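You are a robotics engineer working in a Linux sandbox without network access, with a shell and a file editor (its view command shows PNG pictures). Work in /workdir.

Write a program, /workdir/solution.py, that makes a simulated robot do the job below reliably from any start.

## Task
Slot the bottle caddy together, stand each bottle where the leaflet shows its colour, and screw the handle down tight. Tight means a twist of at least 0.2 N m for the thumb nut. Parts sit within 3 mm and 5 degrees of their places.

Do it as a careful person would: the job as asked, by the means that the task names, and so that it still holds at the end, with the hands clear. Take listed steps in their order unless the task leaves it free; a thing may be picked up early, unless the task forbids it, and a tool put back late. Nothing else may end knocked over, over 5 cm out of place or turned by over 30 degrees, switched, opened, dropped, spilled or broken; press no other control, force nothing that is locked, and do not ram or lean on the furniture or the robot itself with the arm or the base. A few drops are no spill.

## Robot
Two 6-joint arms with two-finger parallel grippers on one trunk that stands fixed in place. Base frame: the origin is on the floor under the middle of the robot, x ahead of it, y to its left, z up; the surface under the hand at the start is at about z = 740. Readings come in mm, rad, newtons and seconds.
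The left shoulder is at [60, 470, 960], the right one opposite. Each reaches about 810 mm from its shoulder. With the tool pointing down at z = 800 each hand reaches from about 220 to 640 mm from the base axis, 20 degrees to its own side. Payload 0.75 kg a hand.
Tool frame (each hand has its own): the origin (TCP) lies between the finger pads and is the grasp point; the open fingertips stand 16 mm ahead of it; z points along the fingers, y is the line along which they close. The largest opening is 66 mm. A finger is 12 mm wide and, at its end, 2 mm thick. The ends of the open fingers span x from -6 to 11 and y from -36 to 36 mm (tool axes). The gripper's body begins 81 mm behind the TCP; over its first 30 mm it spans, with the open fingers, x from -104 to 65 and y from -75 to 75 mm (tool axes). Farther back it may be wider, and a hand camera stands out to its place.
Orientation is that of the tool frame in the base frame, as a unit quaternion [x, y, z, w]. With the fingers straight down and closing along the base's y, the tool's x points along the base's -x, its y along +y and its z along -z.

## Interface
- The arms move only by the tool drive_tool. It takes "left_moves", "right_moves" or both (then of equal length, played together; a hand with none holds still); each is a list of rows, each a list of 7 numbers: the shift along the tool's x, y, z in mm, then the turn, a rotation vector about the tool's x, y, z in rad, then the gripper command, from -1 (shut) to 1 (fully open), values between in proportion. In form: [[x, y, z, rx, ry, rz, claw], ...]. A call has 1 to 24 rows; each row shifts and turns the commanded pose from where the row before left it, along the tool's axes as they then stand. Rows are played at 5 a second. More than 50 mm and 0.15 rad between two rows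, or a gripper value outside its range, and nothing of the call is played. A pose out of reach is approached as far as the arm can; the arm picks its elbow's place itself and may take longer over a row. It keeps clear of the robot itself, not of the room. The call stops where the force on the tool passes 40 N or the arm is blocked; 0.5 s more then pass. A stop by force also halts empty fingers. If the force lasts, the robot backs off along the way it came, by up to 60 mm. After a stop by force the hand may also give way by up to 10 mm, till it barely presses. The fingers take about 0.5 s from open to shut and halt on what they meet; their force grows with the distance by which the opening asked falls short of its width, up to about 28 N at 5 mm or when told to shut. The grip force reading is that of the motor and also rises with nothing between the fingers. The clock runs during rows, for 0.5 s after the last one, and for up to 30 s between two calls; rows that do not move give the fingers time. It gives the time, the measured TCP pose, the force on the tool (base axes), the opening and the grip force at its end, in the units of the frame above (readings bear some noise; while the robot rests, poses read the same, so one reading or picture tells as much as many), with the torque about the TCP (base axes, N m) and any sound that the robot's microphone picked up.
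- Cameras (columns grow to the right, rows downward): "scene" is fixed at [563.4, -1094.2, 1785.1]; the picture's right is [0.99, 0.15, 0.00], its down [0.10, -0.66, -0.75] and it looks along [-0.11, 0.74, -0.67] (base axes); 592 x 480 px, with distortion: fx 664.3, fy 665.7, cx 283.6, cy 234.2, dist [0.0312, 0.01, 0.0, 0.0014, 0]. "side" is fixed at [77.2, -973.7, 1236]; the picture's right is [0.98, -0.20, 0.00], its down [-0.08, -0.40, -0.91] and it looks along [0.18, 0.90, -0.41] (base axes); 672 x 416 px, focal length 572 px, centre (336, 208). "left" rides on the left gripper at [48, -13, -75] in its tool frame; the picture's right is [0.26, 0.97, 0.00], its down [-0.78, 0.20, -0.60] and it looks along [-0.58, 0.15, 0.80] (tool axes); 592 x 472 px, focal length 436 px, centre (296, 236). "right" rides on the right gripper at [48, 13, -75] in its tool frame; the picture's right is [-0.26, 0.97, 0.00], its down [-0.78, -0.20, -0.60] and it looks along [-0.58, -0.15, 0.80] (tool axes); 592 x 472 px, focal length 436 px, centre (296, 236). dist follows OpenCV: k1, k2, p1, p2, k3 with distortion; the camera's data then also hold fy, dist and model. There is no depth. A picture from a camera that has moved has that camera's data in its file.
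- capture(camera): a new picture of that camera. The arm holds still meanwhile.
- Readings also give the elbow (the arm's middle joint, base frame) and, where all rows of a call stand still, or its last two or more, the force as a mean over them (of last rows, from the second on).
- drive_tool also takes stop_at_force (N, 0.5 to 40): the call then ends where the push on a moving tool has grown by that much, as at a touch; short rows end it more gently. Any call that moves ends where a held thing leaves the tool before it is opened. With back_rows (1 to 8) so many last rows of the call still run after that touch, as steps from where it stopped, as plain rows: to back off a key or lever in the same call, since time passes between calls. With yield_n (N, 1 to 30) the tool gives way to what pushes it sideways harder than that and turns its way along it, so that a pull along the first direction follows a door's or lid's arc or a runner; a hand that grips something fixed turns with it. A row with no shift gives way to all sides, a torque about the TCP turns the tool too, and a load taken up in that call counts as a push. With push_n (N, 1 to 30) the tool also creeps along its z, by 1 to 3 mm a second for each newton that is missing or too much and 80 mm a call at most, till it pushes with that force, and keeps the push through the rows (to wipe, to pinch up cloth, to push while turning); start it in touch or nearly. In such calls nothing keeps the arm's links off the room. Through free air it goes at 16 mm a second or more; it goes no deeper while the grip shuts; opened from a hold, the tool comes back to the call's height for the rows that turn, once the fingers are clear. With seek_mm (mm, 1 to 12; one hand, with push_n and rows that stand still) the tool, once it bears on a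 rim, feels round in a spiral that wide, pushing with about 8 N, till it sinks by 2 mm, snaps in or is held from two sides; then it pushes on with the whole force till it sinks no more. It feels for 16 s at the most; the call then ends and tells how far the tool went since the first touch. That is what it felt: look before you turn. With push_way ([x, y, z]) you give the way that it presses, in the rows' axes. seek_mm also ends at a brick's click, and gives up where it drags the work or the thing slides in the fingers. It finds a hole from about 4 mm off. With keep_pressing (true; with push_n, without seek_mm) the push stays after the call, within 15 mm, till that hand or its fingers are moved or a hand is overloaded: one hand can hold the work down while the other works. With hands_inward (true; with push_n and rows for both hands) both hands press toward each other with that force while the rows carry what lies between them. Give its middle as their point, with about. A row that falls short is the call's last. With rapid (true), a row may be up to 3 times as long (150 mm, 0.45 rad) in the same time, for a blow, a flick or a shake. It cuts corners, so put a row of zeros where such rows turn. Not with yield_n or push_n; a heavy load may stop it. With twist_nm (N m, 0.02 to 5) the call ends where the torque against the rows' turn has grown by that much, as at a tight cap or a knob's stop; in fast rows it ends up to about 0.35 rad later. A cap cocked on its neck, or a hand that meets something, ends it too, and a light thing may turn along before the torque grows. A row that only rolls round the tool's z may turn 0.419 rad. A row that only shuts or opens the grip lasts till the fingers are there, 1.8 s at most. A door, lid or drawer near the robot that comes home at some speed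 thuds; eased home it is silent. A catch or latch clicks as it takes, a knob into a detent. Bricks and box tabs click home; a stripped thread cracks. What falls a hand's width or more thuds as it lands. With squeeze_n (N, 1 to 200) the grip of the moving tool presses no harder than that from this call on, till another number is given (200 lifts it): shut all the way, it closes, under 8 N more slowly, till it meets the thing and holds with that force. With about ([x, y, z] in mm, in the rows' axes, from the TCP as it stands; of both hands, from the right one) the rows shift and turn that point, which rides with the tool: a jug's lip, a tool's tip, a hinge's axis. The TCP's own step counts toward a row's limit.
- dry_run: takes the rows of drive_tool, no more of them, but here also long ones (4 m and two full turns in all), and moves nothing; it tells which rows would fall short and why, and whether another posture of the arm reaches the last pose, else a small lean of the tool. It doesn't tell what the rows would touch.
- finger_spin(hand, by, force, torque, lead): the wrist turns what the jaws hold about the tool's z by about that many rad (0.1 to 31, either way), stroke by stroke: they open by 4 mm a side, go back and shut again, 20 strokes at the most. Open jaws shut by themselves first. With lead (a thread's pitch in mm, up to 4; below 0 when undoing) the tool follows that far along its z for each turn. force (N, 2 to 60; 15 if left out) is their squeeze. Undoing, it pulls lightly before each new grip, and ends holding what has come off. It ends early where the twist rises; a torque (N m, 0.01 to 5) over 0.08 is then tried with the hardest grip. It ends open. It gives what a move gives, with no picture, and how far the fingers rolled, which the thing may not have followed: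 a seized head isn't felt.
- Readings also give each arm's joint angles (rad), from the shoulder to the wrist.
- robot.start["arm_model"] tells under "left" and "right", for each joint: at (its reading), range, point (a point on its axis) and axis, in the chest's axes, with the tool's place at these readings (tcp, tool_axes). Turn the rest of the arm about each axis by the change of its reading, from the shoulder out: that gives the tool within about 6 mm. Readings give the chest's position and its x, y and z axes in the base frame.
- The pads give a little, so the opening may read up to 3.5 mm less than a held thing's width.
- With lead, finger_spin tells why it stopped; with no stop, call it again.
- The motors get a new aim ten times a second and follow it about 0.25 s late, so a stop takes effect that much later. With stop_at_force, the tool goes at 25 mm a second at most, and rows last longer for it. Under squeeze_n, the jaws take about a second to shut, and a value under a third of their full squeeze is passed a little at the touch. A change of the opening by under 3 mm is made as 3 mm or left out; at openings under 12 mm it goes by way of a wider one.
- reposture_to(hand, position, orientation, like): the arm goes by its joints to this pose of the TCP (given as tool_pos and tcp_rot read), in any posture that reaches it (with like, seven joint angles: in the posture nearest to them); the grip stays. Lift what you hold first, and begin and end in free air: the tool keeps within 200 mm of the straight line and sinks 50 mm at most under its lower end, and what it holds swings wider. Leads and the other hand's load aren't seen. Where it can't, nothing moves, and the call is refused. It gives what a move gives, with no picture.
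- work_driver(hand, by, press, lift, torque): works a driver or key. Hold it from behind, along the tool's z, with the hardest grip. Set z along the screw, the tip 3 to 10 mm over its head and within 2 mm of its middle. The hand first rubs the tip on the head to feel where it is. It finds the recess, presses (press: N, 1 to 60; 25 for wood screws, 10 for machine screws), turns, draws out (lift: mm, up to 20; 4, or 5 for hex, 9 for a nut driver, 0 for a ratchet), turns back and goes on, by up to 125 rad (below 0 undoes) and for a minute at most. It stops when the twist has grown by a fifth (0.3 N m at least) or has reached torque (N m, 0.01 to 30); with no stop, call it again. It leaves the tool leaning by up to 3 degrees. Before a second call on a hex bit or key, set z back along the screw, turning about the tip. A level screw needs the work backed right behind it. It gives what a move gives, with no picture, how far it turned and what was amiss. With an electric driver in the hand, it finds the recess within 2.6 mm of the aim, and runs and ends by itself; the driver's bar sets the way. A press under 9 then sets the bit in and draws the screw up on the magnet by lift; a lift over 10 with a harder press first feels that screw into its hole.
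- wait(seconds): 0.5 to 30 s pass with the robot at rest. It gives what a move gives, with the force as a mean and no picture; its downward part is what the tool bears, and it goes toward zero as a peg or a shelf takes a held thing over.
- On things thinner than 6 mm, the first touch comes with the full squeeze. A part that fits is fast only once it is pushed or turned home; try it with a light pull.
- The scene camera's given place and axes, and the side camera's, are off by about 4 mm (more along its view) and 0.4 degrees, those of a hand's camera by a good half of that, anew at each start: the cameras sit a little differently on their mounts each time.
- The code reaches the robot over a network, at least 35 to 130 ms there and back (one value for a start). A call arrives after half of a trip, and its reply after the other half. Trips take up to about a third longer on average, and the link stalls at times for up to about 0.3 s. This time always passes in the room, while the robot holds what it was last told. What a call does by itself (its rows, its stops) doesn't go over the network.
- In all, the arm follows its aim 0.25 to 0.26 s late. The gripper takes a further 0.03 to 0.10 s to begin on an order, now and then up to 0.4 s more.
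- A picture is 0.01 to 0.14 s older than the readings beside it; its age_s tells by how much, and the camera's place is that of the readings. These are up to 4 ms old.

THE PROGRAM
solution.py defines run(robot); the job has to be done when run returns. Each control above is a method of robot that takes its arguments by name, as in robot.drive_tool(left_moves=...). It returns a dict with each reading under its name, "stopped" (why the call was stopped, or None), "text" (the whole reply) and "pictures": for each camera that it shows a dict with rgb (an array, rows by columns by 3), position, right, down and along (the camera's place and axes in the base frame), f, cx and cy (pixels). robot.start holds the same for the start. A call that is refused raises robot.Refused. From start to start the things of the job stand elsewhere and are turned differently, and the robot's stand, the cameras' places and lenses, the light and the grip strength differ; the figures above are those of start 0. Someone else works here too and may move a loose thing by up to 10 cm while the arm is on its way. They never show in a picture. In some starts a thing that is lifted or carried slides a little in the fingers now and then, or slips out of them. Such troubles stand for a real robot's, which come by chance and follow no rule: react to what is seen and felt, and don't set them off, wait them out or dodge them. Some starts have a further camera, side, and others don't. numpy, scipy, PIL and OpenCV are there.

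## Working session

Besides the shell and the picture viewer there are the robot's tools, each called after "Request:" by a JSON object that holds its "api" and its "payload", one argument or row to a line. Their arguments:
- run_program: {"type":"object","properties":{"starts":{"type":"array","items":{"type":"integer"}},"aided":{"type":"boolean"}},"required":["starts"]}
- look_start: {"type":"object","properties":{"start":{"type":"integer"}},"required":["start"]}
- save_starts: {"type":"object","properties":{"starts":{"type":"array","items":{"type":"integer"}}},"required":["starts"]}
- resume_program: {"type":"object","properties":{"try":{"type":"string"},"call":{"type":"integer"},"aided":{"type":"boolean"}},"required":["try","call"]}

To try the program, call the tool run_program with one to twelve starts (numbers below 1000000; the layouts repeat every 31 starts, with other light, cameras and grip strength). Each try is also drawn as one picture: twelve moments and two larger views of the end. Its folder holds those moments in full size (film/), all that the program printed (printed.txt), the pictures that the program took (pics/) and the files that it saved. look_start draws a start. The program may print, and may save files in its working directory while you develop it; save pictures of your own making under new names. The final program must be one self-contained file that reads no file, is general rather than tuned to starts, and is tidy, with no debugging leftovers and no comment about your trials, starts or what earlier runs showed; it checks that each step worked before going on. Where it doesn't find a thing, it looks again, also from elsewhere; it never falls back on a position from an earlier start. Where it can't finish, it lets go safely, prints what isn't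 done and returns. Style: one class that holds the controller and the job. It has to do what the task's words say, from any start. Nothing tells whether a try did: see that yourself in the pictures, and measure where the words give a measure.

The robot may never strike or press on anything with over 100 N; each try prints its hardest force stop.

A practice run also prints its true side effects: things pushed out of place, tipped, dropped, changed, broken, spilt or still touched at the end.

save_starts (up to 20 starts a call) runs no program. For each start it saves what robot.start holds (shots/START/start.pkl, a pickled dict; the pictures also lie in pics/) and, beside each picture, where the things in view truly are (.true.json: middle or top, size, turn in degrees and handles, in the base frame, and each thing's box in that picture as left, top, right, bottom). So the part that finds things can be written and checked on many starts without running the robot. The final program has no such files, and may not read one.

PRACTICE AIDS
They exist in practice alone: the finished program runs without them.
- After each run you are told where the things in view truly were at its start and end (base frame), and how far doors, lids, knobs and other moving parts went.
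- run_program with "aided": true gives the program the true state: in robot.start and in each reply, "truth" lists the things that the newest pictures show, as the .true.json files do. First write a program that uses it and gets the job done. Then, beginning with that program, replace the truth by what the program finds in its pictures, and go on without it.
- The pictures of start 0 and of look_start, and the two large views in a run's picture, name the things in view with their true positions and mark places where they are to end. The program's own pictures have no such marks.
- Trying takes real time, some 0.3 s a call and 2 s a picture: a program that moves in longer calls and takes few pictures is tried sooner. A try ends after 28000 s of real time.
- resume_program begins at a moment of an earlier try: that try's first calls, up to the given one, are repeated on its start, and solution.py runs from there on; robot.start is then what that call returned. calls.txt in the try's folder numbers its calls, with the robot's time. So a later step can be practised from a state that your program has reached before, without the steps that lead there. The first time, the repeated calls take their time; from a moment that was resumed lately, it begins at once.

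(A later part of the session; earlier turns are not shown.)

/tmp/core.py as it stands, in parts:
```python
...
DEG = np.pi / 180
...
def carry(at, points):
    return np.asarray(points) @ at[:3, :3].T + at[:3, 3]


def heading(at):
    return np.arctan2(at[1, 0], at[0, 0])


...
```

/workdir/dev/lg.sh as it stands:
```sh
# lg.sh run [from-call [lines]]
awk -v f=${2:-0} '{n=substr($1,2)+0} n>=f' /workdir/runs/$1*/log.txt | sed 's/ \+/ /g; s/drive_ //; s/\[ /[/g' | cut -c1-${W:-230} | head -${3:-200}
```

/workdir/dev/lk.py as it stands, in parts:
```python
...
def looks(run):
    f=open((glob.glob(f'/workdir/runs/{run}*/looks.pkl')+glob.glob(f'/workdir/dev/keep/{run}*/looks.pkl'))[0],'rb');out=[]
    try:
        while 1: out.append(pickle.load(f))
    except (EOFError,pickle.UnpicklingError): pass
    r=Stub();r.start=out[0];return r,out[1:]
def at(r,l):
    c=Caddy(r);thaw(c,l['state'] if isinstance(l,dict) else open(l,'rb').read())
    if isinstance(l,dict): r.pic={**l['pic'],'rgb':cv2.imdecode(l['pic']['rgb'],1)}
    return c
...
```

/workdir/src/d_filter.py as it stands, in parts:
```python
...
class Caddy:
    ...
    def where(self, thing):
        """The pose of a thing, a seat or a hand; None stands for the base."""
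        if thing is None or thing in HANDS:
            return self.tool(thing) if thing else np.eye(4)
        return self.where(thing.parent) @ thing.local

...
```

Request:
{"api": "run_program", "payload": {
  "starts": [208,209,210,211,212,213,214,215],
  "aided": true
}}

```text
start 208: the program ran to its end; ended at 1034 s after 608 calls; force stops 0; side effects: none; picture: runs/039_start208/film.png
truly, at the start (base frame, mm): caddy frame middle [471.0, 131.0, 834.0], turned 112.0 degrees; side board middle [273.0, 401.0, 779.0], turned -76.0 degrees; side board middle [310.0, 410.0, 779.0], turned -76.0 degrees; middle board middle [346.0, 420.0, 779.0], turned -76.0 degrees; cross board middle [383.0, 429.0, 779.0], turned -76.0 degrees; cross board middle [420.0, 438.0, 779.0], turned -76.0 degrees; bitter stubby bottle middle [478.0, -274.0, 812.0], turned 163.0 degrees; bitter stubby bottle middle [729.0, -220.0, 812.0], turned -30.0 degrees; cider stubby bottle middle [615.0, -402.0, 812.0], turned 114.0 degrees; cider stubby bottle middle [599.0, -195.0, 812.0], turned 71.0 degrees; ginger stubby bottle middle [502.0, -57.0, 812.0], turned 145.0 degrees; ginger stubby bottle middle [604.0, -72.0, 812.0], turned 73.0 degrees; handle bar middle [534.0, 439.0, 747.0], turned 76.0 degrees; thumb nut middle [677.0, 320.0, 747.0], turned 98.0 degrees; board stand middle [346.0, 420.0, 751.0], turned -76.0 degrees; leaflet middle [790.0, 428.0, 873.0], turned -75.0 degrees
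truly, at the end (base frame, mm): caddy frame middle [414.0, -44.0, 834.0], turned 98.0 degrees; side board middle [347.0, -54.0, 783.0], turned -82.0 degrees; side board middle [482.0, -35.0, 783.0], turned -82.0 degrees; middle board middle [414.0, -45.0, 783.0], turned -82.0 degrees; cross board middle [410.0, -12.0, 783.0], turned 8.0 degrees; cross board middle [419.0, -78.0, 783.0], turned 8.0 degrees; bitter stubby bottle middle [447.0, -40.0, 824.0], turned -129.0 degrees; bitter stubby bottle middle [381.0, -50.0, 824.0], turned 69.0 degrees; cider stubby bottle middle [458.0, -106.0, 824.0], turned 139.0 degrees; cider stubby bottle middle [370.0, 18.0, 824.0], turned 95.0 degrees; ginger stubby bottle middle [437.0, 28.0, 824.0], turned -145.0 degrees; ginger stubby bottle middle [604.0, -72.0, 812.0], turned 73.0 degrees; handle bar middle [534.0, 439.0, 747.0], turned 76.0 degrees; thumb nut middle [677.0, 320.0, 747.0], turned 98.0 degrees; thumb nut middle [389.0, 286.0, 747.0], turned 128.0 degrees; board stand middle [347.0, 420.0, 751.0], turned -76.0 degrees
Trouble: no hand can take the ginger to its place
Trouble: no hand can take the ginger to its place
Trouble: no hand can take the ginger to its place
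Trouble: no hand can take the ginger to its place
Trouble: no hand can take the ginger to its place
Not in place: ginger, handle, nut, nut.
bottles -0.5,1.0|-0.5,0.9  -0.7,-1.1|0.5,-0.9  0.4,-0.7|0.6,-0.8  0.9,0.1|1.3,0.5  -0.3,-1.1|-0.1,-1.2 twists []
calls 608 looks 274 cpu 138

start 209: the program ran to its end; ended at 1702 s after 1084 calls; force stops 0; side effects: none; picture: runs/039_start209/film.png
truly, at the start (base frame, mm): caddy frame middle [597.0, -43.0, 834.0], turned 12.0 degrees; side board middle [343.0, 158.0, 779.0], turned -75.0 degrees; side board middle [380.0, 168.0, 779.0], turned -75.0 degrees; middle board middle [417.0, 178.0, 779.0], turned -75.0 degrees; cross board middle [453.0, 188.0, 779.0], turned -75.0 degrees; cross board middle [490.0, 198.0, 779.0], turned -75.0 degrees; bitter stubby bottle middle [464.0, -306.0, 812.0], turned 142.0 degrees; bitter stubby bottle middle [694.0, -224.0, 812.0], turned -142.0 degrees; cider stubby bottle middle [564.0, -212.0, 812.0], turned 172.0 degrees; cider stubby bottle middle [663.0, -465.0, 812.0], turned -95.0 degrees; ginger stubby bottle middle [405.0, -144.0, 812.0], turned 168.0 degrees; ginger stubby bottle middle [439.0, -508.0, 812.0], turned -74.0 degrees; handle bar middle [558.0, 312.0, 747.0], turned 90.0 degrees; thumb nut middle [358.0, 11.0, 747.0], turned -129.0 degrees; thumb nut middle [559.0, 128.0, 747.0], turned 157.0 degrees; board stand middle [417.0, 178.0, 751.0], turned -75.0 degrees
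truly, at the end (base frame, mm): caddy frame middle [370.0, -74.0, 834.0], turned 92.0 degrees; side board middle [302.0, -75.0, 783.0], turned -88.0 degrees; side board middle [438.0, -71.0, 783.0], turned -88.0 degrees; middle board middle [370.0, -73.0, 783.0], turned -88.0 degrees; cross board middle [369.0, -39.0, 783.0], turned 2.0 degrees; cross board middle [371.0, -108.0, 783.0], turned 2.0 degrees; bitter stubby bottle middle [406.0, -141.0, 824.0], turned -140.0 degrees; bitter stubby bottle middle [334.0, -6.0, 824.0], turned -65.0 degrees; cider stubby bottle middle [405.0, -71.0, 824.0], turned -137.0 degrees; cider stubby bottle middle [336.0, -73.0, 824.0], turned -78.0 degrees; ginger stubby bottle middle [338.0, -142.0, 824.0], turned 130.0 degrees; ginger stubby bottle middle [401.0, -4.0, 824.0], turned -22.0 degrees; handle bar middle [370.0, -75.0, 912.0], turned 92.0 degrees; thumb nut middle [373.0, -185.0, 927.0], turned 51.0 degrees; thumb nut middle [367.0, 37.0, 927.0], turned 56.0 degrees
The caddy is assembled, filled and screwed tight.
bottles -1.7,1.0|-1.8,1.1  -0.8,0.4|-2.2,0.1  0.2,-0.2|0.2,-0.4  -0.8,-0.0|-1.2,0.4  -1.0,-1.2|-0.9,-0.6  -1.1,0.2|-1.2,-0.4 twists [0.3, 0.36, 0.24, 0.32, 0.3, 0.26, 0.26, 0.28, 0.22]
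calls 1084 looks 358 cpu 174

start 210: the program ran to its end; ended at 1266 s after 751 calls; force stops 0; side effects: none; picture: runs/039_start210/film.png
truly, at the start (base frame, mm): caddy frame middle [529.0, 130.0, 834.0], turned 4.0 degrees; side board middle [345.0, 358.0, 779.0], turned -86.0 degrees; side board middle [383.0, 361.0, 779.0], turned -86.0 degrees; middle board middle [421.0, 364.0, 779.0], turned -86.0 degrees; cross board middle [459.0, 367.0, 779.0], turned -86.0 degrees; cross board middle [496.0, 369.0, 779.0], turned -86.0 degrees; bitter stubby bottle middle [521.0, -281.0, 812.0], turned -143.0 degrees; bitter stubby bottle middle [410.0, -253.0, 812.0], turned 2.0 degrees; cider stubby bottle middle [318.0, -330.0, 812.0], turned -25.0 degrees; cider stubby bottle middle [422.0, -67.0, 812.0], turned -144.0 degrees; ginger stubby bottle middle [327.0, -145.0, 812.0], turned 83.0 degrees; ginger stubby bottle middle [313.0, -24.0, 812.0], turned 164.0 degrees; handle bar middle [555.0, 470.0, 747.0], turned -89.0 degrees; thumb nut middle [303.0, 178.0, 747.0], turned -120.0 degrees; thumb nut middle [516.0, -174.0, 747.0], turned -12.0 degrees; board stand middle [421.0, 364.0, 751.0], turned -86.0 degrees
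truly, at the end (base frame, mm): caddy frame middle [306.0, -56.0, 834.0], turned 90.0 degrees; side board middle [239.0, -56.0, 783.0], turned 90.0 degrees; side board middle [375.0, -55.0, 783.0], turned 90.0 degrees; middle board middle [307.0, -55.0, 783.0], turned 90.0 degrees; cross board middle [307.0, -89.0, 783.0], turned 0.0 degrees; cross board middle [307.0, -22.0, 783.0], turned 0.0 degrees; bitter stubby bottle middle [341.0, -123.0, 824.0], turned -68.0 degrees; bitter stubby bottle middle [272.0, 12.0, 824.0], turned 76.0 degrees; cider stubby bottle middle [273.0, -56.0, 824.0], turned -10.0 degrees; cider stubby bottle middle [341.0, -55.0, 824.0], turned -114.0 degrees; ginger stubby bottle middle [273.0, -123.0, 824.0], turned 37.0 degrees; ginger stubby bottle middle [340.0, 12.0, 824.0], turned 177.0 degrees; handle bar middle [306.0, -57.0, 912.0], turned -90.0 degrees; thumb nut middle [306.0, 55.0, 927.0], turned 142.0 degrees; thumb nut middle [307.0, -167.0, 927.0], turned 71.0 degrees; board stand middle [420.0, 364.0, 751.0], turned -86.0 degrees
The caddy is assembled, filled and screwed tight.
bottles -0.7,0.4|-1.0,1.0  -0.0,0.3|-0.0,1.0  -0.5,0.4|-1.0,1.0  -0.3,-0.3|0.0,0.0  0.6,-0.1|0.0,0.0  -0.9,1.0|-1.0,1.0 twists [0.33, 0.33]
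calls 751 looks 290 cpu 152

start 211: the program ran to its end; ended at 1461 s after 937 calls; force stops 1, the hardest at 60 N; side effects: none; picture: runs/039_start211/film.png
truly, at the start (base frame, mm): caddy frame middle [549.0, -40.0, 834.0], turned -5.0 degrees; side board middle [233.0, 356.0, 779.0], turned -86.0 degrees; side board middle [271.0, 359.0, 779.0], turned -86.0 degrees; middle board middle [308.0, 361.0, 779.0], turned -86.0 degrees; cross board middle [346.0, 364.0, 779.0], turned -86.0 degrees; cross board middle [384.0, 367.0, 779.0], turned -86.0 degrees; bitter stubby bottle middle [339.0, -63.0, 812.0], turned -141.0 degrees; bitter stubby bottle middle [604.0, -211.0, 812.0], turned 41.0 degrees; cider stubby bottle middle [311.0, -260.0, 812.0], turned -80.0 degrees; cider stubby bottle middle [310.0, -175.0, 812.0], turned -154.0 degrees; ginger stubby bottle middle [270.0, 134.0, 812.0], turned 163.0 degrees; ginger stubby bottle middle [464.0, -334.0, 812.0], turned -27.0 degrees; handle bar middle [542.0, 318.0, 747.0], turned -124.0 degrees; thumb nut middle [568.0, 167.0, 747.0], turned -76.0 degrees; thumb nut middle [340.0, 85.0, 747.0], turned -9.0 degrees; board stand middle [308.0, 361.0, 751.0], turned -86.0 degrees
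truly, at the end (base frame, mm): caddy frame middle [365.0, -48.0, 834.0], turned -68.0 degrees; side board middle [302.0, -73.0, 783.0], turned 112.0 degrees; side board middle [428.0, -23.0, 783.0], turned 112.0 degrees; middle board middle [365.0, -48.0, 783.0], turned -68.0 degrees; cross board middle [352.0, -17.0, 783.0], turned -158.0 degrees; cross board middle [377.0, -80.0, 783.0], turned -158.0 degrees; bitter stubby bottle middle [422.0, -97.0, 824.0], turned -60.0 degrees; bitter stubby bottle middle [309.0, 4.0, 824.0], turned 136.0 degrees; cider stubby bottle middle [332.0, -61.0, 824.0], turned -43.0 degrees; cider stubby bottle middle [397.0, -37.0, 824.0], turned -117.0 degrees; ginger stubby bottle middle [372.0, 27.0, 824.0], turned 137.0 degrees; ginger stubby bottle middle [358.0, -123.0, 824.0], turned -50.0 degrees; handle bar middle [365.0, -48.0, 912.0], turned 112.0 degrees; thumb nut middle [405.0, -151.0, 927.0], turned -153.0 degrees; thumb nut middle [324.0, 55.0, 927.0], turned -87.0 degrees; board stand middle [312.0, 361.0, 751.0], turned -85.0 degrees
The caddy is assembled, filled and screwed tight.
bottles 2.0,-0.0|1.8,-0.2  0.2,-1.2|-0.3,-1.5  -0.6,1.2|-1.2,0.5  -1.1,1.2|-1.2,1.6  0.5,0.5|1.1,0.6  -0.3,0.1|-1.1,-0.6 twists [0.32, 0.33, 0.33]
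calls 937 looks 374 cpu 219

start 212: the program ran to its end; ended at 1391 s after 855 calls; force stops 0; side effects: none; picture: runs/039_start212/film.png
truly, at the start (base frame, mm): caddy frame middle [488.0, 69.0, 834.0], turned -16.0 degrees; side board middle [450.0, 305.0, 779.0], turned -94.0 degrees; side board middle [488.0, 302.0, 779.0], turned -94.0 degrees; middle board middle [526.0, 300.0, 779.0], turned -94.0 degrees; cross board middle [564.0, 297.0, 779.0], turned -94.0 degrees; cross board middle [602.0, 295.0, 779.0], turned -94.0 degrees; bitter stubby bottle middle [299.0, -364.0, 812.0], turned -110.0 degrees; bitter stubby bottle middle [525.0, -100.0, 812.0], turned 72.0 degrees; cider stubby bottle middle [588.0, -327.0, 812.0], turned 128.0 degrees; cider stubby bottle middle [312.0, -199.0, 812.0], turned 161.0 degrees; ginger stubby bottle middle [503.0, -410.0, 812.0], turned -105.0 degrees; ginger stubby bottle middle [464.0, -198.0, 812.0], turned 92.0 degrees; handle bar middle [684.0, 281.0, 747.0], turned 90.0 degrees; thumb nut middle [285.0, -116.0, 747.0], turned -11.0 degrees; thumb nut middle [380.0, -121.0, 747.0], turned 28.0 degrees; board stand middle [526.0, 300.0, 751.0], turned -94.0 degrees
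truly, at the end (base frame, mm): caddy frame middle [348.0, -148.0, 834.0], turned 83.0 degrees; side board middle [280.0, -139.0, 783.0], turned 83.0 degrees; side board middle [415.0, -157.0, 783.0], turned 83.0 degrees; middle board middle [348.0, -148.0, 783.0], turned 83.0 degrees; cross board middle [352.0, -115.0, 783.0], turned -8.0 degrees; cross board middle [344.0, -182.0, 783.0], turned -8.0 degrees; bitter stubby bottle middle [374.0, -219.0, 824.0], turned -42.0 degrees; bitter stubby bottle middle [324.0, -76.0, 824.0], turned 141.0 degrees; cider stubby bottle middle [381.0, -153.0, 824.0], turned 166.0 degrees; cider stubby bottle middle [315.0, -144.0, 824.0], turned 168.0 degrees; ginger stubby bottle middle [391.0, -85.0, 824.0], turned -7.0 degrees; ginger stubby bottle middle [305.0, -209.0, 824.0], turned 40.0 degrees; handle bar middle [349.0, -148.0, 912.0], turned 83.0 degrees; thumb nut middle [363.0, -38.0, 927.0], turned 86.0 degrees; thumb nut middle [334.0, -258.0, 927.0], turned 70.0 degrees
The caddy is assembled, filled and screwed tight.
bottles 0.6,-0.3|0.9,-0.6  0.7,0.0|0.1,0.8  -0.7,0.4|-0.7,0.5  -0.3,0.7|-0.5,1.4  -0.1,0.4|0.2,1.0  -1.6,-0.7|-2.2,-1.2 twists [0.31, 0.34, 0.29, 0.33]
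calls 855 looks 309 cpu 151

start 213: the program ran to its end; ended at 1503 s after 979 calls; force stops 0; side effects: none; picture: runs/039_start213/film.png
truly, at the start (base frame, mm): caddy frame middle [540.0, 119.0, 834.0], turned -15.0 degrees; side board middle [380.0, 400.0, 779.0], turned -104.0 degrees; side board middle [417.0, 391.0, 779.0], turned -104.0 degrees; middle board middle [453.0, 381.0, 779.0], turned -104.0 degrees; cross board middle [490.0, 372.0, 779.0], turned -104.0 degrees; cross board middle [527.0, 362.0, 779.0], turned -104.0 degrees; bitter stubby bottle middle [553.0, -117.0, 812.0], turned 101.0 degrees; bitter stubby bottle middle [423.0, -297.0, 812.0], turned 116.0 degrees; cider stubby bottle middle [654.0, -90.0, 812.0], turned 62.0 degrees; cider stubby bottle middle [541.0, -348.0, 812.0], turned 149.0 degrees; ginger stubby bottle middle [388.0, -44.0, 812.0], turned 172.0 degrees; ginger stubby bottle middle [500.0, -210.0, 812.0], turned -94.0 degrees; handle bar middle [688.0, 429.0, 747.0], turned 97.0 degrees; thumb nut middle [322.0, 215.0, 747.0], turned -26.0 degrees; thumb nut middle [301.0, 347.0, 747.0], turned -24.0 degrees; board stand middle [453.0, 381.0, 751.0], turned -104.0 degrees
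truly, at the end (base frame, mm): caddy frame middle [356.0, -74.0, 834.0], turned 90.0 degrees; side board middle [425.0, -74.0, 783.0], turned 90.0 degrees; side board middle [288.0, -76.0, 783.0], turned 91.0 degrees; middle board middle [356.0, -75.0, 783.0], turned 91.0 degrees; cross board middle [356.0, -109.0, 783.0], turned 1.0 degrees; cross board middle [356.0, -41.0, 783.0], turned 0.0 degrees; bitter stubby bottle middle [321.0, -7.0, 824.0], turned 177.0 degrees; bitter stubby bottle middle [391.0, -141.0, 824.0], turned -169.0 degrees; cider stubby bottle middle [322.0, -76.0, 824.0], turned 17.0 degrees; cider stubby bottle middle [390.0, -73.0, 824.0], turned -164.0 degrees; ginger stubby bottle middle [323.0, -143.0, 824.0], turned 128.0 degrees; ginger stubby bottle middle [389.0, -6.0, 824.0], turned -77.0 degrees; handle bar middle [357.0, -76.0, 912.0], turned 91.0 degrees; thumb nut middle [355.0, 37.0, 927.0], turned -61.0 degrees; thumb nut middle [357.0, -185.0, 927.0], turned 53.0 degrees; board stand middle [454.0, 381.0, 751.0], turned -104.0 degrees
The caddy is assembled, filled and screwed tight.
bottles -0.9,0.2|-2.0,0.0  0.8,-0.3|1.0,0.0  0.3,0.2|-1.0,1.0  1.1,-0.0|1.0,-1.0  -0.1,-0.3|-1.0,-1.0  0.6,0.9|0.0,1.0 twists [0.33, 0.34]
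calls 979 looks 402 cpu 201

start 214: the program ran to its end; ended at 1238 s after 793 calls; force stops 0; side effects: none; picture: runs/039_start214/film.png
truly, at the start (base frame, mm): caddy frame middle [535.0, 34.0, 834.0], turned 171.0 degrees; side board middle [411.0, 335.0, 779.0], turned -95.0 degrees; side board middle [449.0, 331.0, 779.0], turned -95.0 degrees; middle board middle [487.0, 328.0, 779.0], turned -95.0 degrees; cross board middle [525.0, 325.0, 779.0], turned -95.0 degrees; cross board middle [562.0, 321.0, 779.0], turned -95.0 degrees; bitter stubby bottle middle [228.0, -315.0, 812.0], turned -12.0 degrees; bitter stubby bottle middle [621.0, -213.0, 812.0], turned 37.0 degrees; cider stubby bottle middle [502.0, -177.0, 812.0], turned 24.0 degrees; cider stubby bottle middle [326.0, -84.0, 812.0], turned -95.0 degrees; ginger stubby bottle middle [433.0, -278.0, 812.0], turned 70.0 degrees; ginger stubby bottle middle [318.0, -177.0, 812.0], turned 175.0 degrees; handle bar middle [668.0, 364.0, 747.0], turned 88.0 degrees; thumb nut middle [378.0, 79.0, 747.0], turned 149.0 degrees; thumb nut middle [428.0, -107.0, 747.0], turned -48.0 degrees; board stand middle [487.0, 328.0, 751.0], turned -95.0 degrees
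truly, at the end (base frame, mm): caddy frame middle [335.0, -61.0, 834.0], turned 78.0 degrees; side board middle [401.0, -76.0, 783.0], turned -102.0 degrees; side board middle [269.0, -47.0, 783.0], turned -102.0 degrees; middle board middle [334.0, -61.0, 783.0], turned -102.0 degrees; cross board middle [328.0, -94.0, 783.0], turned 168.0 degrees; cross board middle [342.0, -29.0, 783.0], turned 168.0 degrees; bitter stubby bottle middle [352.0, -134.0, 824.0], turned 51.0 degrees; bitter stubby bottle middle [315.0, 12.0, 824.0], turned 84.0 degrees; cider stubby bottle middle [368.0, -68.0, 824.0], turned 57.0 degrees; cider stubby bottle middle [301.0, -53.0, 824.0], turned -92.0 degrees; ginger stubby bottle middle [383.0, -1.0, 824.0], turned 133.0 degrees; ginger stubby bottle middle [287.0, -120.0, 824.0], turned 119.0 degrees; handle bar middle [335.0, -61.0, 912.0], turned 78.0 degrees; thumb nut middle [358.0, 48.0, 927.0], turned -98.0 degrees; thumb nut middle [311.0, -169.0, 927.0], turned 20.0 degrees; board stand middle [485.0, 328.0, 751.0], turned -95.0 degrees
The caddy is assembled, filled and screwed tight.
bottles 0.9,0.6|0.8,0.9  -0.4,-0.7|0.0,0.3  -0.1,0.6|-0.8,0.7  0.5,1.5|0.1,2.2  -0.1,-0.2|0.3,0.7  0.5,0.2|0.7,-0.5 twists [0.39, 0.06, 0.35]
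calls 793 looks 308 cpu 157

start 215: the program ran to its end; ended at 1261 s after 757 calls; force stops 0; side effects: none; picture: runs/039_start215/film.png
truly, at the start (base frame, mm): caddy frame middle [435.0, 27.0, 834.0], turned -84.0 degrees; side board middle [289.0, 304.0, 779.0], turned -80.0 degrees; side board middle [326.0, 310.0, 779.0], turned -80.0 degrees; middle board middle [364.0, 317.0, 779.0], turned -80.0 degrees; cross board middle [401.0, 324.0, 779.0], turned -80.0 degrees; cross board middle [438.0, 330.0, 779.0], turned -80.0 degrees; bitter stubby bottle middle [637.0, -95.0, 812.0], turned 137.0 degrees; bitter stubby bottle middle [556.0, -423.0, 812.0], turned 104.0 degrees; cider stubby bottle middle [425.0, -437.0, 812.0], turned 94.0 degrees; cider stubby bottle middle [320.0, -243.0, 812.0], turned 122.0 degrees; ginger stubby bottle middle [570.0, -198.0, 812.0], turned 168.0 degrees; ginger stubby bottle middle [275.0, -129.0, 812.0], turned -129.0 degrees; handle bar middle [544.0, 213.0, 747.0], turned -86.0 degrees; thumb nut middle [612.0, 35.0, 747.0], turned -173.0 degrees; thumb nut middle [457.0, -284.0, 747.0], turned 45.0 degrees; board stand middle [364.0, 317.0, 751.0], turned -80.0 degrees
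truly, at the end (base frame, mm): caddy frame middle [345.0, -34.0, 834.0], turned -94.0 degrees; side board middle [277.0, -30.0, 783.0], turned -94.0 degrees; side board middle [413.0, -40.0, 783.0], turned -94.0 degrees; middle board middle [345.0, -35.0, 783.0], turned -94.0 degrees; cross board middle [348.0, -1.0, 783.0], turned 175.0 degrees; cross board middle [342.0, -69.0, 783.0], turned -4.0 degrees; bitter stubby bottle middle [317.0, 37.0, 824.0], turned -137.0 degrees; bitter stubby bottle middle [374.0, -105.0, 824.0], turned 175.0 degrees; cider stubby bottle middle [379.0, -37.0, 824.0], turned 119.0 degrees; cider stubby bottle middle [311.0, -31.0, 824.0], turned 148.0 degrees; ginger stubby bottle middle [384.0, 32.0, 824.0], turned -136.0 degrees; ginger stubby bottle middle [306.0, -100.0, 824.0], turned -178.0 degrees; handle bar middle [345.0, -35.0, 912.0], turned -94.0 degrees; thumb nut middle [353.0, 76.0, 927.0], turned -91.0 degrees; thumb nut middle [337.0, -145.0, 927.0], turned 122.0 degrees; board stand middle [361.0, 317.0, 751.0], turned -79.0 degrees
Trouble: the ginger slipped out of the right hand
The caddy is assembled, filled and screwed tight.
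bottles 0.3,0.0|0.6,0.1  0.2,0.3|-0.6,-0.1  -1.1,0.7|0.8,-0.1  -0.1,0.8|-0.9,1.1  -0.7,-0.4|-0.6,0.3  -0.2,0.5|0.6,-0.3 twists [0.38, 0.34]
calls 757 looks 299 cpu 173
```

```bash
cd /workdir && grep -E "^\[[0-9]+\] (PICK|DELIVER|DRAG|MAKE_W|PARK|park|FILL|fill|SURVEY)" runs/039_start208/log.txt | grep -v "\-> True" | sed 's/ \+/ /g' | cut -c1-90 | head -70; ls runs/039_start208/*.bin | tr '\n' ' ' | sed 's/runs.039_start208.//g'
```

```text
[0] SURVEY 
[32] MAKE_WORKPLACE
[32] PARK cider[ 610.1 -188.4 739.9] 
[32] PICK cider120 right lean25 cost2 at[ 610.1 -188.4]
[39] DELIVER right cider[ 500. -400. 740.]
[48] PARK ginger[508.4 -52.7 740.2] 
[48] PICK ginger132 right lean25 cost2 at[508.4 -52.7]
[54] DELIVER right ginger[ 620. -280. 740.]
[62] FILL middle[475.7 136.5 751.2]
[62] PICK middle78 left lean10 cost5 at[346. 424.2]
[70] DELIVER left middle[475.5 136.6 751.2]
[98] FILL side[537.9 162.8 751.5]
[98] PICK side72 left lean10 cost5 at[309.2 413.4]
[106] DELIVER left side[537.8 162.8 751.6]
[127] FILL side[412.4 110.7 751.4]
[127] PICK side66 left lean0 cost2 at[272.5 403.6]
[135] DELIVER left side[411.9 110.5 751.4]
[157] MAKE_WORKPLACE
[157] FILL cross[488. 105.5 751.6]
[157] PICK cross90 left lean23 cost13 at[420.8 444.6]
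[166] DELIVER left cross[488.4 105.6 751.6]
[190] FILL cross[462.5 168.6 751.5]
[190] PICK cross84 left lean23 cost10 at[384. 434.]
[198] DELIVER left cross[462.3 168.5 751.5]
[222] MAKE_WORKPLACE
[222] DRAG right 
[237] DRAG left 
[251] FILL cider[ 465.8 -101. 751.5]
[251] PICK cider102 right lean25 cost3 at[ 629.3 -393.7]
[259] DELIVER right cider[ 465.8 -101.1 751.4]
[281] FILL cider[377.4 22.6 751.3]
[281] PICK cider120 right lean33 cost3 at[ 501.7 -399.9]
[289] DELIVER right cider[377.4 22.6 751.3]
[311] FILL bitter[455.3 -33.8 751.5]
[311] PICK bitter126 right lean25 cost4 at[ 489. -268.3]
[319] DELIVER right bitter[455.3 -33.8 751.5]
[352] FILL bitter[387.8 -45.2 751.5]
[352] PARK bitter[ 738.9 -209.4 739.6] 
[352] PARK ginger[ 621.2 -278.7 740. ] 
[352] PICK ginger132 right lean15 cost1 at[ 621.2 -278.7]
[360] DELIVER right ginger[ 500. -420. 740.]
[368] PICK bitter108 right lean45 cost16 at[ 739.2 -209.3]
[375] DELIVER right bitter[ 600. -280. 740.]
[384] FILL bitter[388.7 -46.4 751.5]
[384] PICK bitter108 right lean15 cost3 at[ 601.1 -269.5]
[391] DELIVER right bitter[388.7 -46.4 751.5]
[415] FILL ginger[444.9 31.4 751.4]
[415] PICK ginger132 right lean33 cost16 at[ 502.8 -422.1]
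[423] DELIVER right ginger[444.9 31.5 751.4]
[484] FILL ginger[ 398.5 -113.6 751.6]
[484] PARK ginger[611.9 -65.3 740.2] 
[484] park -> False
[484] fill RAISED no hand can take the ginger to its place
[485] SURVEY 
[517] FILL ginger[ 398.5 -113.6 751.6]
[517] PARK ginger[611.9 -65.3 740.3] 
[517] park -> False
[517] fill RAISED no hand can take the ginger to its place
[517] SURVEY 
[546] FILL ginger[ 398.5 -113.7 751.6]
[546] PARK ginger[611.9 -65.3 740.3] 
[546] park -> False
[546] fill RAISED no hand can take the ginger to its place
[546] SURVEY 
[576] FILL ginger[ 398.5 -113.7 751.6]
[576] PARK ginger[611.9 -65.3 740.3] 
[576] park -> False
[576] fill RAISED no hand can take the ginger to its place
[576] SURVEY 
[606] FILL ginger[ 398.5 -113.7 751.6]
state_0_recover.bin state_106_deliver.bin state_127_fill.bin state_135_deliver.bin state_157_fill.bin state_157_make_workplace.bin state_166_deliver.bin state_190_fill.bin state_198_deliver.bin state_222_drag.bin state_222_make_workplace.bin state_237_drag.bin state_251_fill.bin state_259_deliver.bin state_277_centre.bin state_281_fill.bin state_289_deliver.bin state_307_centre.bin state_311_fill.bin state_319_deliver.bin state_32_make_workplace.bin state_32_park.bin state_336_centre.bin state_352_fill.bin state_352_park.bin state_360_deliver.bin state_375_deliver.bin state_384_fill.bin state_391_deliver.bin state_39_deliver.bin state_411_centre.bin state_415_fill.bin state_423_deliver.bin state_456_centre.bin state_484_fill.bin state_484_park.bin state_484_recover.bin state_48_park.bin state_517_fill.bin state_517_park.bin state_517_recover.bin state_546_fill.bin state_546_park.bin state_546_recover.bin state_54_deliver.bin state_576_fill.bin state_576_park.bin state_576_recover.bin state_606_fill.bin state_606_park.bin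 state_606_recover.bin state_62_fill.bin state_70_deliver.bin state_98_fill.bin state_end.bin 
```

```bash
cd /workdir && n=$(grep STOP runs/039_start211/log.txt | grep -v twist | head -1 | sed 's/^\[\([0-9]*\)\].*/\1/'); echo $n; W=260 bash dev/lg.sh 039_start211 $((n-10)) 30; cat dev/lk.py
```

```text
257
[247] l 2 t436 [433.7 69.9 793.7] F [-2.6 2.8 0.7] Mz 0.01 g 0.0 w 17.8 
[248] l 7 t438 [434.7 70.6 827.9] F [0.2 -0.4 -1.7] Mz 0.05 g 0.2 w 17.8 
[249] look#101 r fra61/75 han69/81 sta56/81 sid64/92 sid55/89 mid52/92 !cro43/60 cro63/80 nut65/92 | moved []
[250] look#102 l fra79/47 sid75/87 mid74/20 cro91/47 cid70/82 | moved []
[250] deliver -> True
[250] misfit cross h12 [1.1 0.3] tilt 0.1
[250] FILL cross[364.4 69.8 751.5]
[250] PICK cross84 left lean23 cost7 at[363.8 343. ]
[251] r 21 t444 [246.7 -451.4 1100. ] F [1.8 0.5 1.4] Mz 0.02 g 0.1 w 66.0 
[252] l 7 t446 [455.5 194.2 888.2] F [2.7 -1.8 -1.2] Mz 0.0 g 0.1 w 17.8 
[253] l 9 t448 [361.8 400.3 849.6] F [2.3 0.2 -1. ] Mz -0.04 g 0.0 w 17.8 
[254] look#103 l fra77/63 han96/88 sta63/52 sid76/89 !mid68/26 cro65/88 cro81/79 bit89/71 gin82/57 | moved ['sta[-5.8 -5.6 1.1 0.6 0. -1.1]', 'cro[-5.2 -6.6 0.7 2. 0.2 -0.6]']
[255] l 3 t450 [352.3 398.3 840.5] F [2.6 0.5 -0.6] Mz -0.06 g 0.1 w 17.8 
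[256] look#104 l fra66/60 han95/85 sta65/53 sid79/89 !mid72/18 cro79/78 bit87/69 gin88/84 | moved []
[257] l 8 t452 [361.5 392.5 827.7] F [-2.1 -0.7 3.7] Mz 0.05 g 0.7 w 18.3 STOP stopped in row 7 (left hand): the force on the tool passed its limit at 60 N (the readings are from after the stop); the commanded pose is now the measured one 
[258] repost l 0 t453 [361.3 392.5 827.6] F [-0.4 0.6 2.5] Mz -0.01 g 0.7 w 18.0 
[259] l 7 t455 [361.7 392.5 863. ] F [-0.3 -0.3 -1.9] Mz 0.06 g 0.0 w 17.8 
[259] pick -> False
[259] FILL cross[364.4 69.8 751.5]
[259] PICK cross84 left lean23 cost10 at[356.9 347.5]
[260] l 19 t460 [353.2 328.8 893. ] F [-2.2 0.6 -0.9] Mz 0.02 g 0.1 w 17.8 
[261] l 12 t463 [364. 294.3 854. ] F [-1.8 1.1 0.5] Mz 0.01 g 0.0 w 17.8 
[262] look#105 l sta78/82 cro62/88 gin58/60 | moved ['cro[-4.2 -0.4 2.3 2. -0.6 -0.5]']
[263] l 3 t464 [361. 304.3 843.7] F [2.8 -2.1 -2.2] Mz 0.05 g 0.1 w 17.8 
[264] look#106 l sta78/81 cro60/89 gin59/60 | moved []
[265] l 8 t467 [359.2 321.3 805.7] F [1.4 -0.6 0.7] Mz 0.04 g 0.0 w 17.8 
[266] l 2 t468 [358.4 321.4 805.3] F [-1.5 -0.4 4.7] Mz 0.07 g 25.7 w 5.1 
[267] l 11 t470 [359.2 321.4 881. ] F [0.5 -0.5 -2.3] Mz -0.04 g 26.5 w 4.8 
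[268] look#107 l cro81/86 sta68/81 gin74/60 | moved ['cro[-10.4 -2.7 -1.8 -1. 2.5 0.6]', 'gin[-4.8 0.5 -0. 0.2 -0. 0. ]']
[268] pick -> True
from off import *
exec(open('/workdir/dev/dbg.py').read());np.set_printoptions(precision=2)
class Stub:
    Refused=KeyError
    def capture(s,camera): return {'pictures':{camera:s.pic}}
def looks(run):
    f=open((glob.glob(f'/workdir/runs/{run}*/looks.pkl')+glob.glob(f'/workdir/dev/keep/{run}*/looks.pkl'))[0],'rb');out=[]
    try:
        while 1: out.append(pickle.load(f))
    except (EOFError,pickle.UnpicklingError): pass
    r=Stub();r.start=out[0];return r,out[1:]
def at(r,l):
    c=Caddy(r);thaw(c,l['state'] if isinstance(l,dict) else open(l,'rb').read())
    if isinstance(l,dict): r.pic={**l['pic'],'rgb':cv2.imdecode(l['pic']['rgb'],1)}
    return c
def show(r,l,sc=1,learn=True):
    c=at(r,l);v=c.look(l['hand']) if learn else c.snap(l['hand']);v.rgb=r.pic['rgb']
    return c,draw(v,[x for x in (c.compare(v,t) for t in c.known() if t.kind!='leaflet') if x],sc)
```

```bash
cd /workdir/dev && cat bt.py; cat tr.py | head -30; grep -E "look#|PICK|DELIVER|DRAG" ../runs/039_start211/log.txt | awk '{n=substr($1,2)+0} n<=270' | grep -E "sta[0-9\[]|PICK|DRAG" | sed 's/ \+/ /g' | sed -E 's/ !?(fra|han|gin|bit|cid|nut)[0-9]+\/[0-9]+//g' | cut -c1-200 | tail -42
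```

```text
# bt.py run from to : true | est of the bottle centre nearest to the work, after each look
from lk import *
r,L=looks(sys.argv[1]); a,b=int(sys.argv[2]),int(sys.argv[3]); kind=sys.argv[4]
for i in range(len(L)-1):
    l=L[i]
    if not a<=l['call']<=b: continue
    T=l['truth']; fs=[t for t in T if 'frame' in t['name']]
    if not fs: continue
    c=at(r,L[i+1]); f=fs[0]; c0=at(r,l); v=c0.look(l['hand']); c=c0
    F=pose(*f['centre'][:2],740,heading(c.where(c.frame))+wrap(f['yaw']*DEG-heading(c.where(c.frame)),np.pi))
    for th in c.known(kind):
        if th.parent and not any(s.thing is th for s in c.seats):
            e=carry(inv(c.where(c.frame))@c.where(th),[0,0,72.5])
            t=min((t for t in T if kind in t['name']),key=lambda t:norm(carry(inv(F),t['centre'])-e),default=None)
            if t: d=carry(inv(F),t['centre']); print(i,l['call'],l['hand'][0],'held' if th.parent in HANDS else 'free','seen' if th in v.seen else '----','est',e.round(1),'true',d.round(1),'err',(e-d).round(1))
# tr.py run [thresh]: true moves of things that are not held, between looks
from lk import *
r,L=looks(sys.argv[1]); th=float(sys.argv[2]) if len(sys.argv)>2 else 4
last=None
for i,l in enumerate(L):
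    T=l['truth'] or []
    cur=[(t['name'],np.array(t['centre']),t.get('tilt'),t.get('yaw')) for t in T if 'centre' in t]
    if last is None: last=cur; continue
    c=None
    for n,p,ti,ya in cur:
        same=[o for o in last if o[0]==n]
        d=min((norm(o[1]-p) for o in same),default=999)
        if d>th:
            c=c or at(r,l)
            held=[a.held for a in c.arms.values() if a.held]
            if not any(norm(carry(c.where(h),h.shape.middle)-p)<25 for h in held): print(f"#{i}[{l['call']}]",n,p.astype(int),'tilt',ti,'d',round(d))
            last.append((n,p,ti,ya))
[127] PICK middle78 left lean10 cost6 at[311.7 361.9]
[131] look#42 l sta71/89 sid84/89 sid86/66 mid89/91 cro93/90 cro95/91 | moved []
[135] look#43 l mid79/71 sta73/84 sid83/86 sid77/59 cro96/82 cro94/92 | moved ['mid[ 0.1 -0.2 0. -0.3 0.4 -0.1]']
[139] look#44 r sta50/76 sid55/80 mid70/92 | moved ['mid[-0.4 -0.7 0.5 -0.5 -0.2 0.7]']
[142] look#46 r sta55/65 sid55/91 mid71/89 | moved ['mid[ 0. -0.3 0.3 0.1 -0.1 -0.2]']
[145] look#48 r !sta50/42 sid57/92 mid71/90 | moved ['mid[ 0.2 -0.2 0.3 -0. -0.2 -0.1]']
[148] look#50 r sta47/70 sid57/91 sid50/88 mid68/92 | moved ['mid[-1.5 0.2 0.1 -0.1 1.1 0.7]']
[151] look#52 r sta47/73 sid57/91 sid60/90 mid65/91 | moved ['mid[ 0. 0. 0. -0. -0.4 0.2]', 'gin[-2.3 1.2 -0. 0.1 0. 0. ]']
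[154] look#54 r !sta45/70 sid58/92 sid58/89 mid66/92 | moved ['mid[-0.1 0.1 0. 0.1 -0.2 0. ]']
[157] look#56 r sta52/64 sid56/92 sid55/91 mid49/92 | moved ['mid[-0.2 0.1 -0.1 0.1 -0. 0. ]']
[161] look#58 r sta47/77 sid56/91 sid65/88 mid59/92 | moved []
[162] PICK side72 left lean10 cost5 at[273.9 357.7]
[166] look#60 l sta75/72 sid82/90 sid88/79 cro91/91 cro79/60 | moved []
[170] look#61 l sid86/68 sta71/89 sid88/72 cro88/91 cro83/82 | moved ['sid[ 0.3 0.4 0.2 -0. -0.4 0. ]']
[174] look#62 r sta60/72 sid58/88 mid54/89 cro53/88 cro62/79 | moved ['sid[-0.1 0.3 0.7 0.8 0.9 -1.3]', 'gin[-15.8 -8.4 -0.8 0.2 -0.2 0. ]']
[177] look#64 r sta61/60 sid60/90 mid53/89 cro46/87 cro65/60 | moved ['sid[ 0.3 -0.5 -0.7 -0.6 -0.2 0.4]']
[186] look#70 r sta56/78 sid53/92 mid56/89 cro48/88 cro46/60 | moved ['sid[-0.1 0.4 0. 0. 0.5 -0.1]']
[190] look#72 r sta56/77 sid53/92 mid54/89 cro49/88 cro64/79 | moved []
[191] PICK side66 left lean0 cost6 at[234.6 354.4]
[194] look#74 l sta77/90 sid85/81 | moved []
[198] look#75 l sid91/60 sta74/91 cro59/60 | moved ['sid[-1.1 -0.7 0.2 -0.4 0.8 -0.2]']
[206] look#78 r sta81/60 sid58/87 mid53/92 !cro43/40 !cro29/67 | moved ['sta[-0.2 -4.5 -0. -0. 0. -8.7]', 'sid[-0. -0.2 0. -0.2 0.1 0.1]', 'mid[ 0.6 -0.7 -3.3 0.2 -0.3 -0.4]', 'cro[ 3.1 -4.7 0. -0. -0
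[209] look#80 r !sta41/83 sid60/92 sid51/60 cro69/51 cro52/76 | moved ['sid[-0. -0.2 -0.2 -0.2 -0.2 0.1]', 'cro[ 1.5 7. 1.9 2.2 -0.1 7.7]', 'cro[ 5.8 5.3 1.8 -0.6 -0.6 7.8]']
[212] look#82 r !sta37/70 sid62/89 sid56/87 cro68/50 cro46/75 | moved ['sid[ 0.1 0. 0.4 -0.1 0.5 0.1]']
[219] look#86 r !sta31/70 sid52/92 sid51/88 mid53/93 cro65/55 !cro42/86 | moved []
[220] PICK cross90 left lean23 cost11 at[388. 355.2]
[224] look#88 l sta78/45 sid74/92 !mid72/14 cro82/79 cro91/92 | moved ['sta[ 0.3 5.1 -0.3 -0.1 0.1 6.1]', 'cro[ 0.9 5.6 -0.9 -11.2 -0.2 1.4]', 'cro[-7.1 0.7 -1.9 1.3 1. 1. ]']
[226] look#89 l sta70/52 sid75/92 !mid67/13 cro83/76 cro82/91 | moved []
[230] look#90 l cro84/57 sta68/33 cro52/55 | moved ['cro[-1.1 -0.4 1.7 2.7 -0.5 -0.4]', 'cro[-2.8 0.2 -0.2 0.3 -2.2 -0.3]']
[233] look#91 r sta66/60 sid61/92 sid58/88 mid48/90 cro62/89 | moved ['sta[-3.3 7.1 0. -0.1 -0. -0.4]', 'cro[-3.1 7. 0.5 -0. 0. -0.4]', 'cro[-1.7 -0.1 0.7 -0.9 1.5 0.4]']
[236] look#93 r sta65/86 sid59/92 sid55/79 mid44/92 !cro47/48 cro71/90 | moved ['sta[17.3 -0.8 -1.5 0.4 -0.5 3.8]', 'cro[15.6 -0.7 -1.5 0.4 -0.7 3.8]', 'cro[ 0.1 -0.4 0.1 -0.4 -0.2 -0.1]']
[239] look#95 r sta54/82 sid60/92 sid51/77 mid45/89 !cro42/56 cro69/91 | moved ['cro[ 2. -0.6 -0. 0. 0.1 -1.4]', 'cro[-0.3 -0.2 0.2 -0.3 0.1 0. ]']
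[242] look#97 r sta56/77 sid59/89 sid54/86 mid53/92 !cro48/79 cro73/89 | moved ['cro[ 0.3 -0.3 -0.2 -0.2 0. -0. ]']
[245] look#99 r sta58/83 sid65/92 sid55/84 mid50/92 !cro44/85 cro69/89 | moved ['cro[-0. -0. -0.2 -0.1 0.3 0. ]']
[249] look#101 r sta56/81 sid64/92 sid55/89 mid52/92 !cro43/60 cro63/80 | moved []
[250] PICK cross84 left lean23 cost7 at[363.8 343. ]
[254] look#103 l sta63/52 sid76/89 !mid68/26 cro65/88 cro81/79 | moved ['sta[-5.8 -5.6 1.1 0.6 0. -1.1]', 'cro[-5.2 -6.6 0.7 2. 0.2 -0.6]']
[256] look#104 l sta65/53 sid79/89 !mid72/18 cro79/78 | moved []
[259] PICK cross84 left lean23 cost10 at[356.9 347.5]
[262] look#105 l sta78/82 cro62/88 | moved ['cro[-4.2 -0.4 2.3 2. -0.6 -0.5]']
[264] look#106 l sta78/81 cro60/89 | moved []
[268] look#107 l cro81/86 sta68/81 | moved ['cro[-10.4 -2.7 -1.8 -1. 2.5 0.6]', 'gin[-4.8 0.5 -0. 0.2 -0. 0. ]']
```

```bash
cd /workdir/dev && cat > st.py <<'E'
# st.py run from to: stand and boards, est | true, before each look
from lk import *
r,L=looks(sys.argv[1]); a,b=int(sys.argv[2]),int(sys.argv[3])
np.set_printoptions(precision=0,suppress=True)
for i in range(a,b):
    l=L[i]; c=at(r,L[i+1]); T=l['truth']
    e=[(t.kind[:3],carry(c.where(t),t.shape.middle)[:2].round().astype(int).tolist(),round(heading(c.where(t))/DEG)) for t in c.things if t is c.stand or t.parent is c.stand]
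    t=[(t['name'][:7],np.round(t['centre'][:2]).astype(int).tolist(),round(t['yaw'])) for t in T if ('stand' in t['name'] or 'cross' in t['name'])]
    print(i,l['call'],l['hand'][0],e,'|',t)
E
./py st.py 039_start211 73 108 | sed "s/[(),']//g" | awk '{k=$0; sub(/^[0-9]+ [0-9]+ [lr]/,"",k); if(k!=p) print; p=k}'
```

```text
73 191 l [sta [310 361] -85 sid [235 354] -85 cro [348 364] -85 cro [386 368] -85] | [cross b [346 364] -86 cross b [383 367] -86 board s [308 362] -86]
74 194 l [sta [311 362] -85 cro [349 364] -85 cro [387 368] -85] | [cross b [346 364] -86 cross b [383 367] -86 board s [308 362] -86]
75 198 l [sta [311 362] -85 cro [349 365] -85 cro [387 368] -85] | [cross b [346 365] -85 cross b [384 368] -85 board s [309 362] -85]
78 206 r [sta [306 362] -90 cro [345 361] -90 cro [383 361] -90] | [cross b [346 365] -85 cross b [384 368] -85 board s [309 362] -85]
79 207 l [sta [306 362] -90 cro [344 362] -90 cro [383 361] -90] | [cross b [346 365] -85 cross b [384 368] -85 board s [309 362] -85]
80 209 r [sta [306 361] -89 cro [351 360] -86 cro [388 356] -86] | [cross b [346 365] -85 cross b [384 368] -85 board s [309 362] -85]
82 212 r [sta [306 361] -89 cro [351 359] -86 cro [388 355] -86] | [cross b [346 365] -85 cross b [384 368] -85 board s [309 362] -85]
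88 224 l [sta [311 360] -86 cro [360 358] -85 cro [388 362] -85] | [cross b [346 365] -85 cross b [384 368] -85 board s [309 362] -85]
89 226 l [sta [311 361] -86 cro [360 358] -85] | [cross b [346 365] -85 cross b [384 368] -85 board s [309 362] -85]
90 230 l [sta [311 361] -86 cro [359 360] -85] | [cross b [346 365] -85 cross b [383 367] -85 board s [308 362] -85]
91 233 r [sta [318 365] -86 cro [365 363] -86] | [cross b [346 365] -85 cross b [421 40] -116 board s [308 362] -85]
93 236 r [sta [318 347] -84 cro [366 348] -83] | [cross b [346 365] -85 cross b [421 41] -117 board s [308 362] -85]
95 239 r [sta [318 346] -84 cro [365 346] -84] | [cross b [346 365] -85 cross b [422 42] -116 board s [308 362] -85]
97 242 r [sta [318 345] -84 cro [366 345] -84] | [cross b [346 365] -85 cross b [422 41] -116 board s [308 362] -85]
99 245 r [sta [318 345] -85 cro [366 344] -84] | [cross b [346 365] -85 cross b [422 41] -116 board s [308 362] -85]
101 249 r [sta [318 344] -85 cro [366 344] -84] | [cross b [346 365] -85 cross b [422 40] -116 board s [308 362] -85]
103 254 l [sta [312 349] -85 cro [358 348] -85] | [cross b [346 365] -85 cross b [422 40] -116 board s [308 362] -85]
105 262 l [sta [312 350] -85 cro [357 352] -85] | [cross b [349 364] -85 cross b [422 40] -116 board s [308 361] -85]
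106 264 l [sta [312 350] -85] | [cross b [349 364] -85 cross b [422 40] -116 board s [308 361] -85]
107 268 l [sta [312 350] -85] | [cross b [353 364] -85 cross b [422 40] -116 board s [312 361] -85]
```

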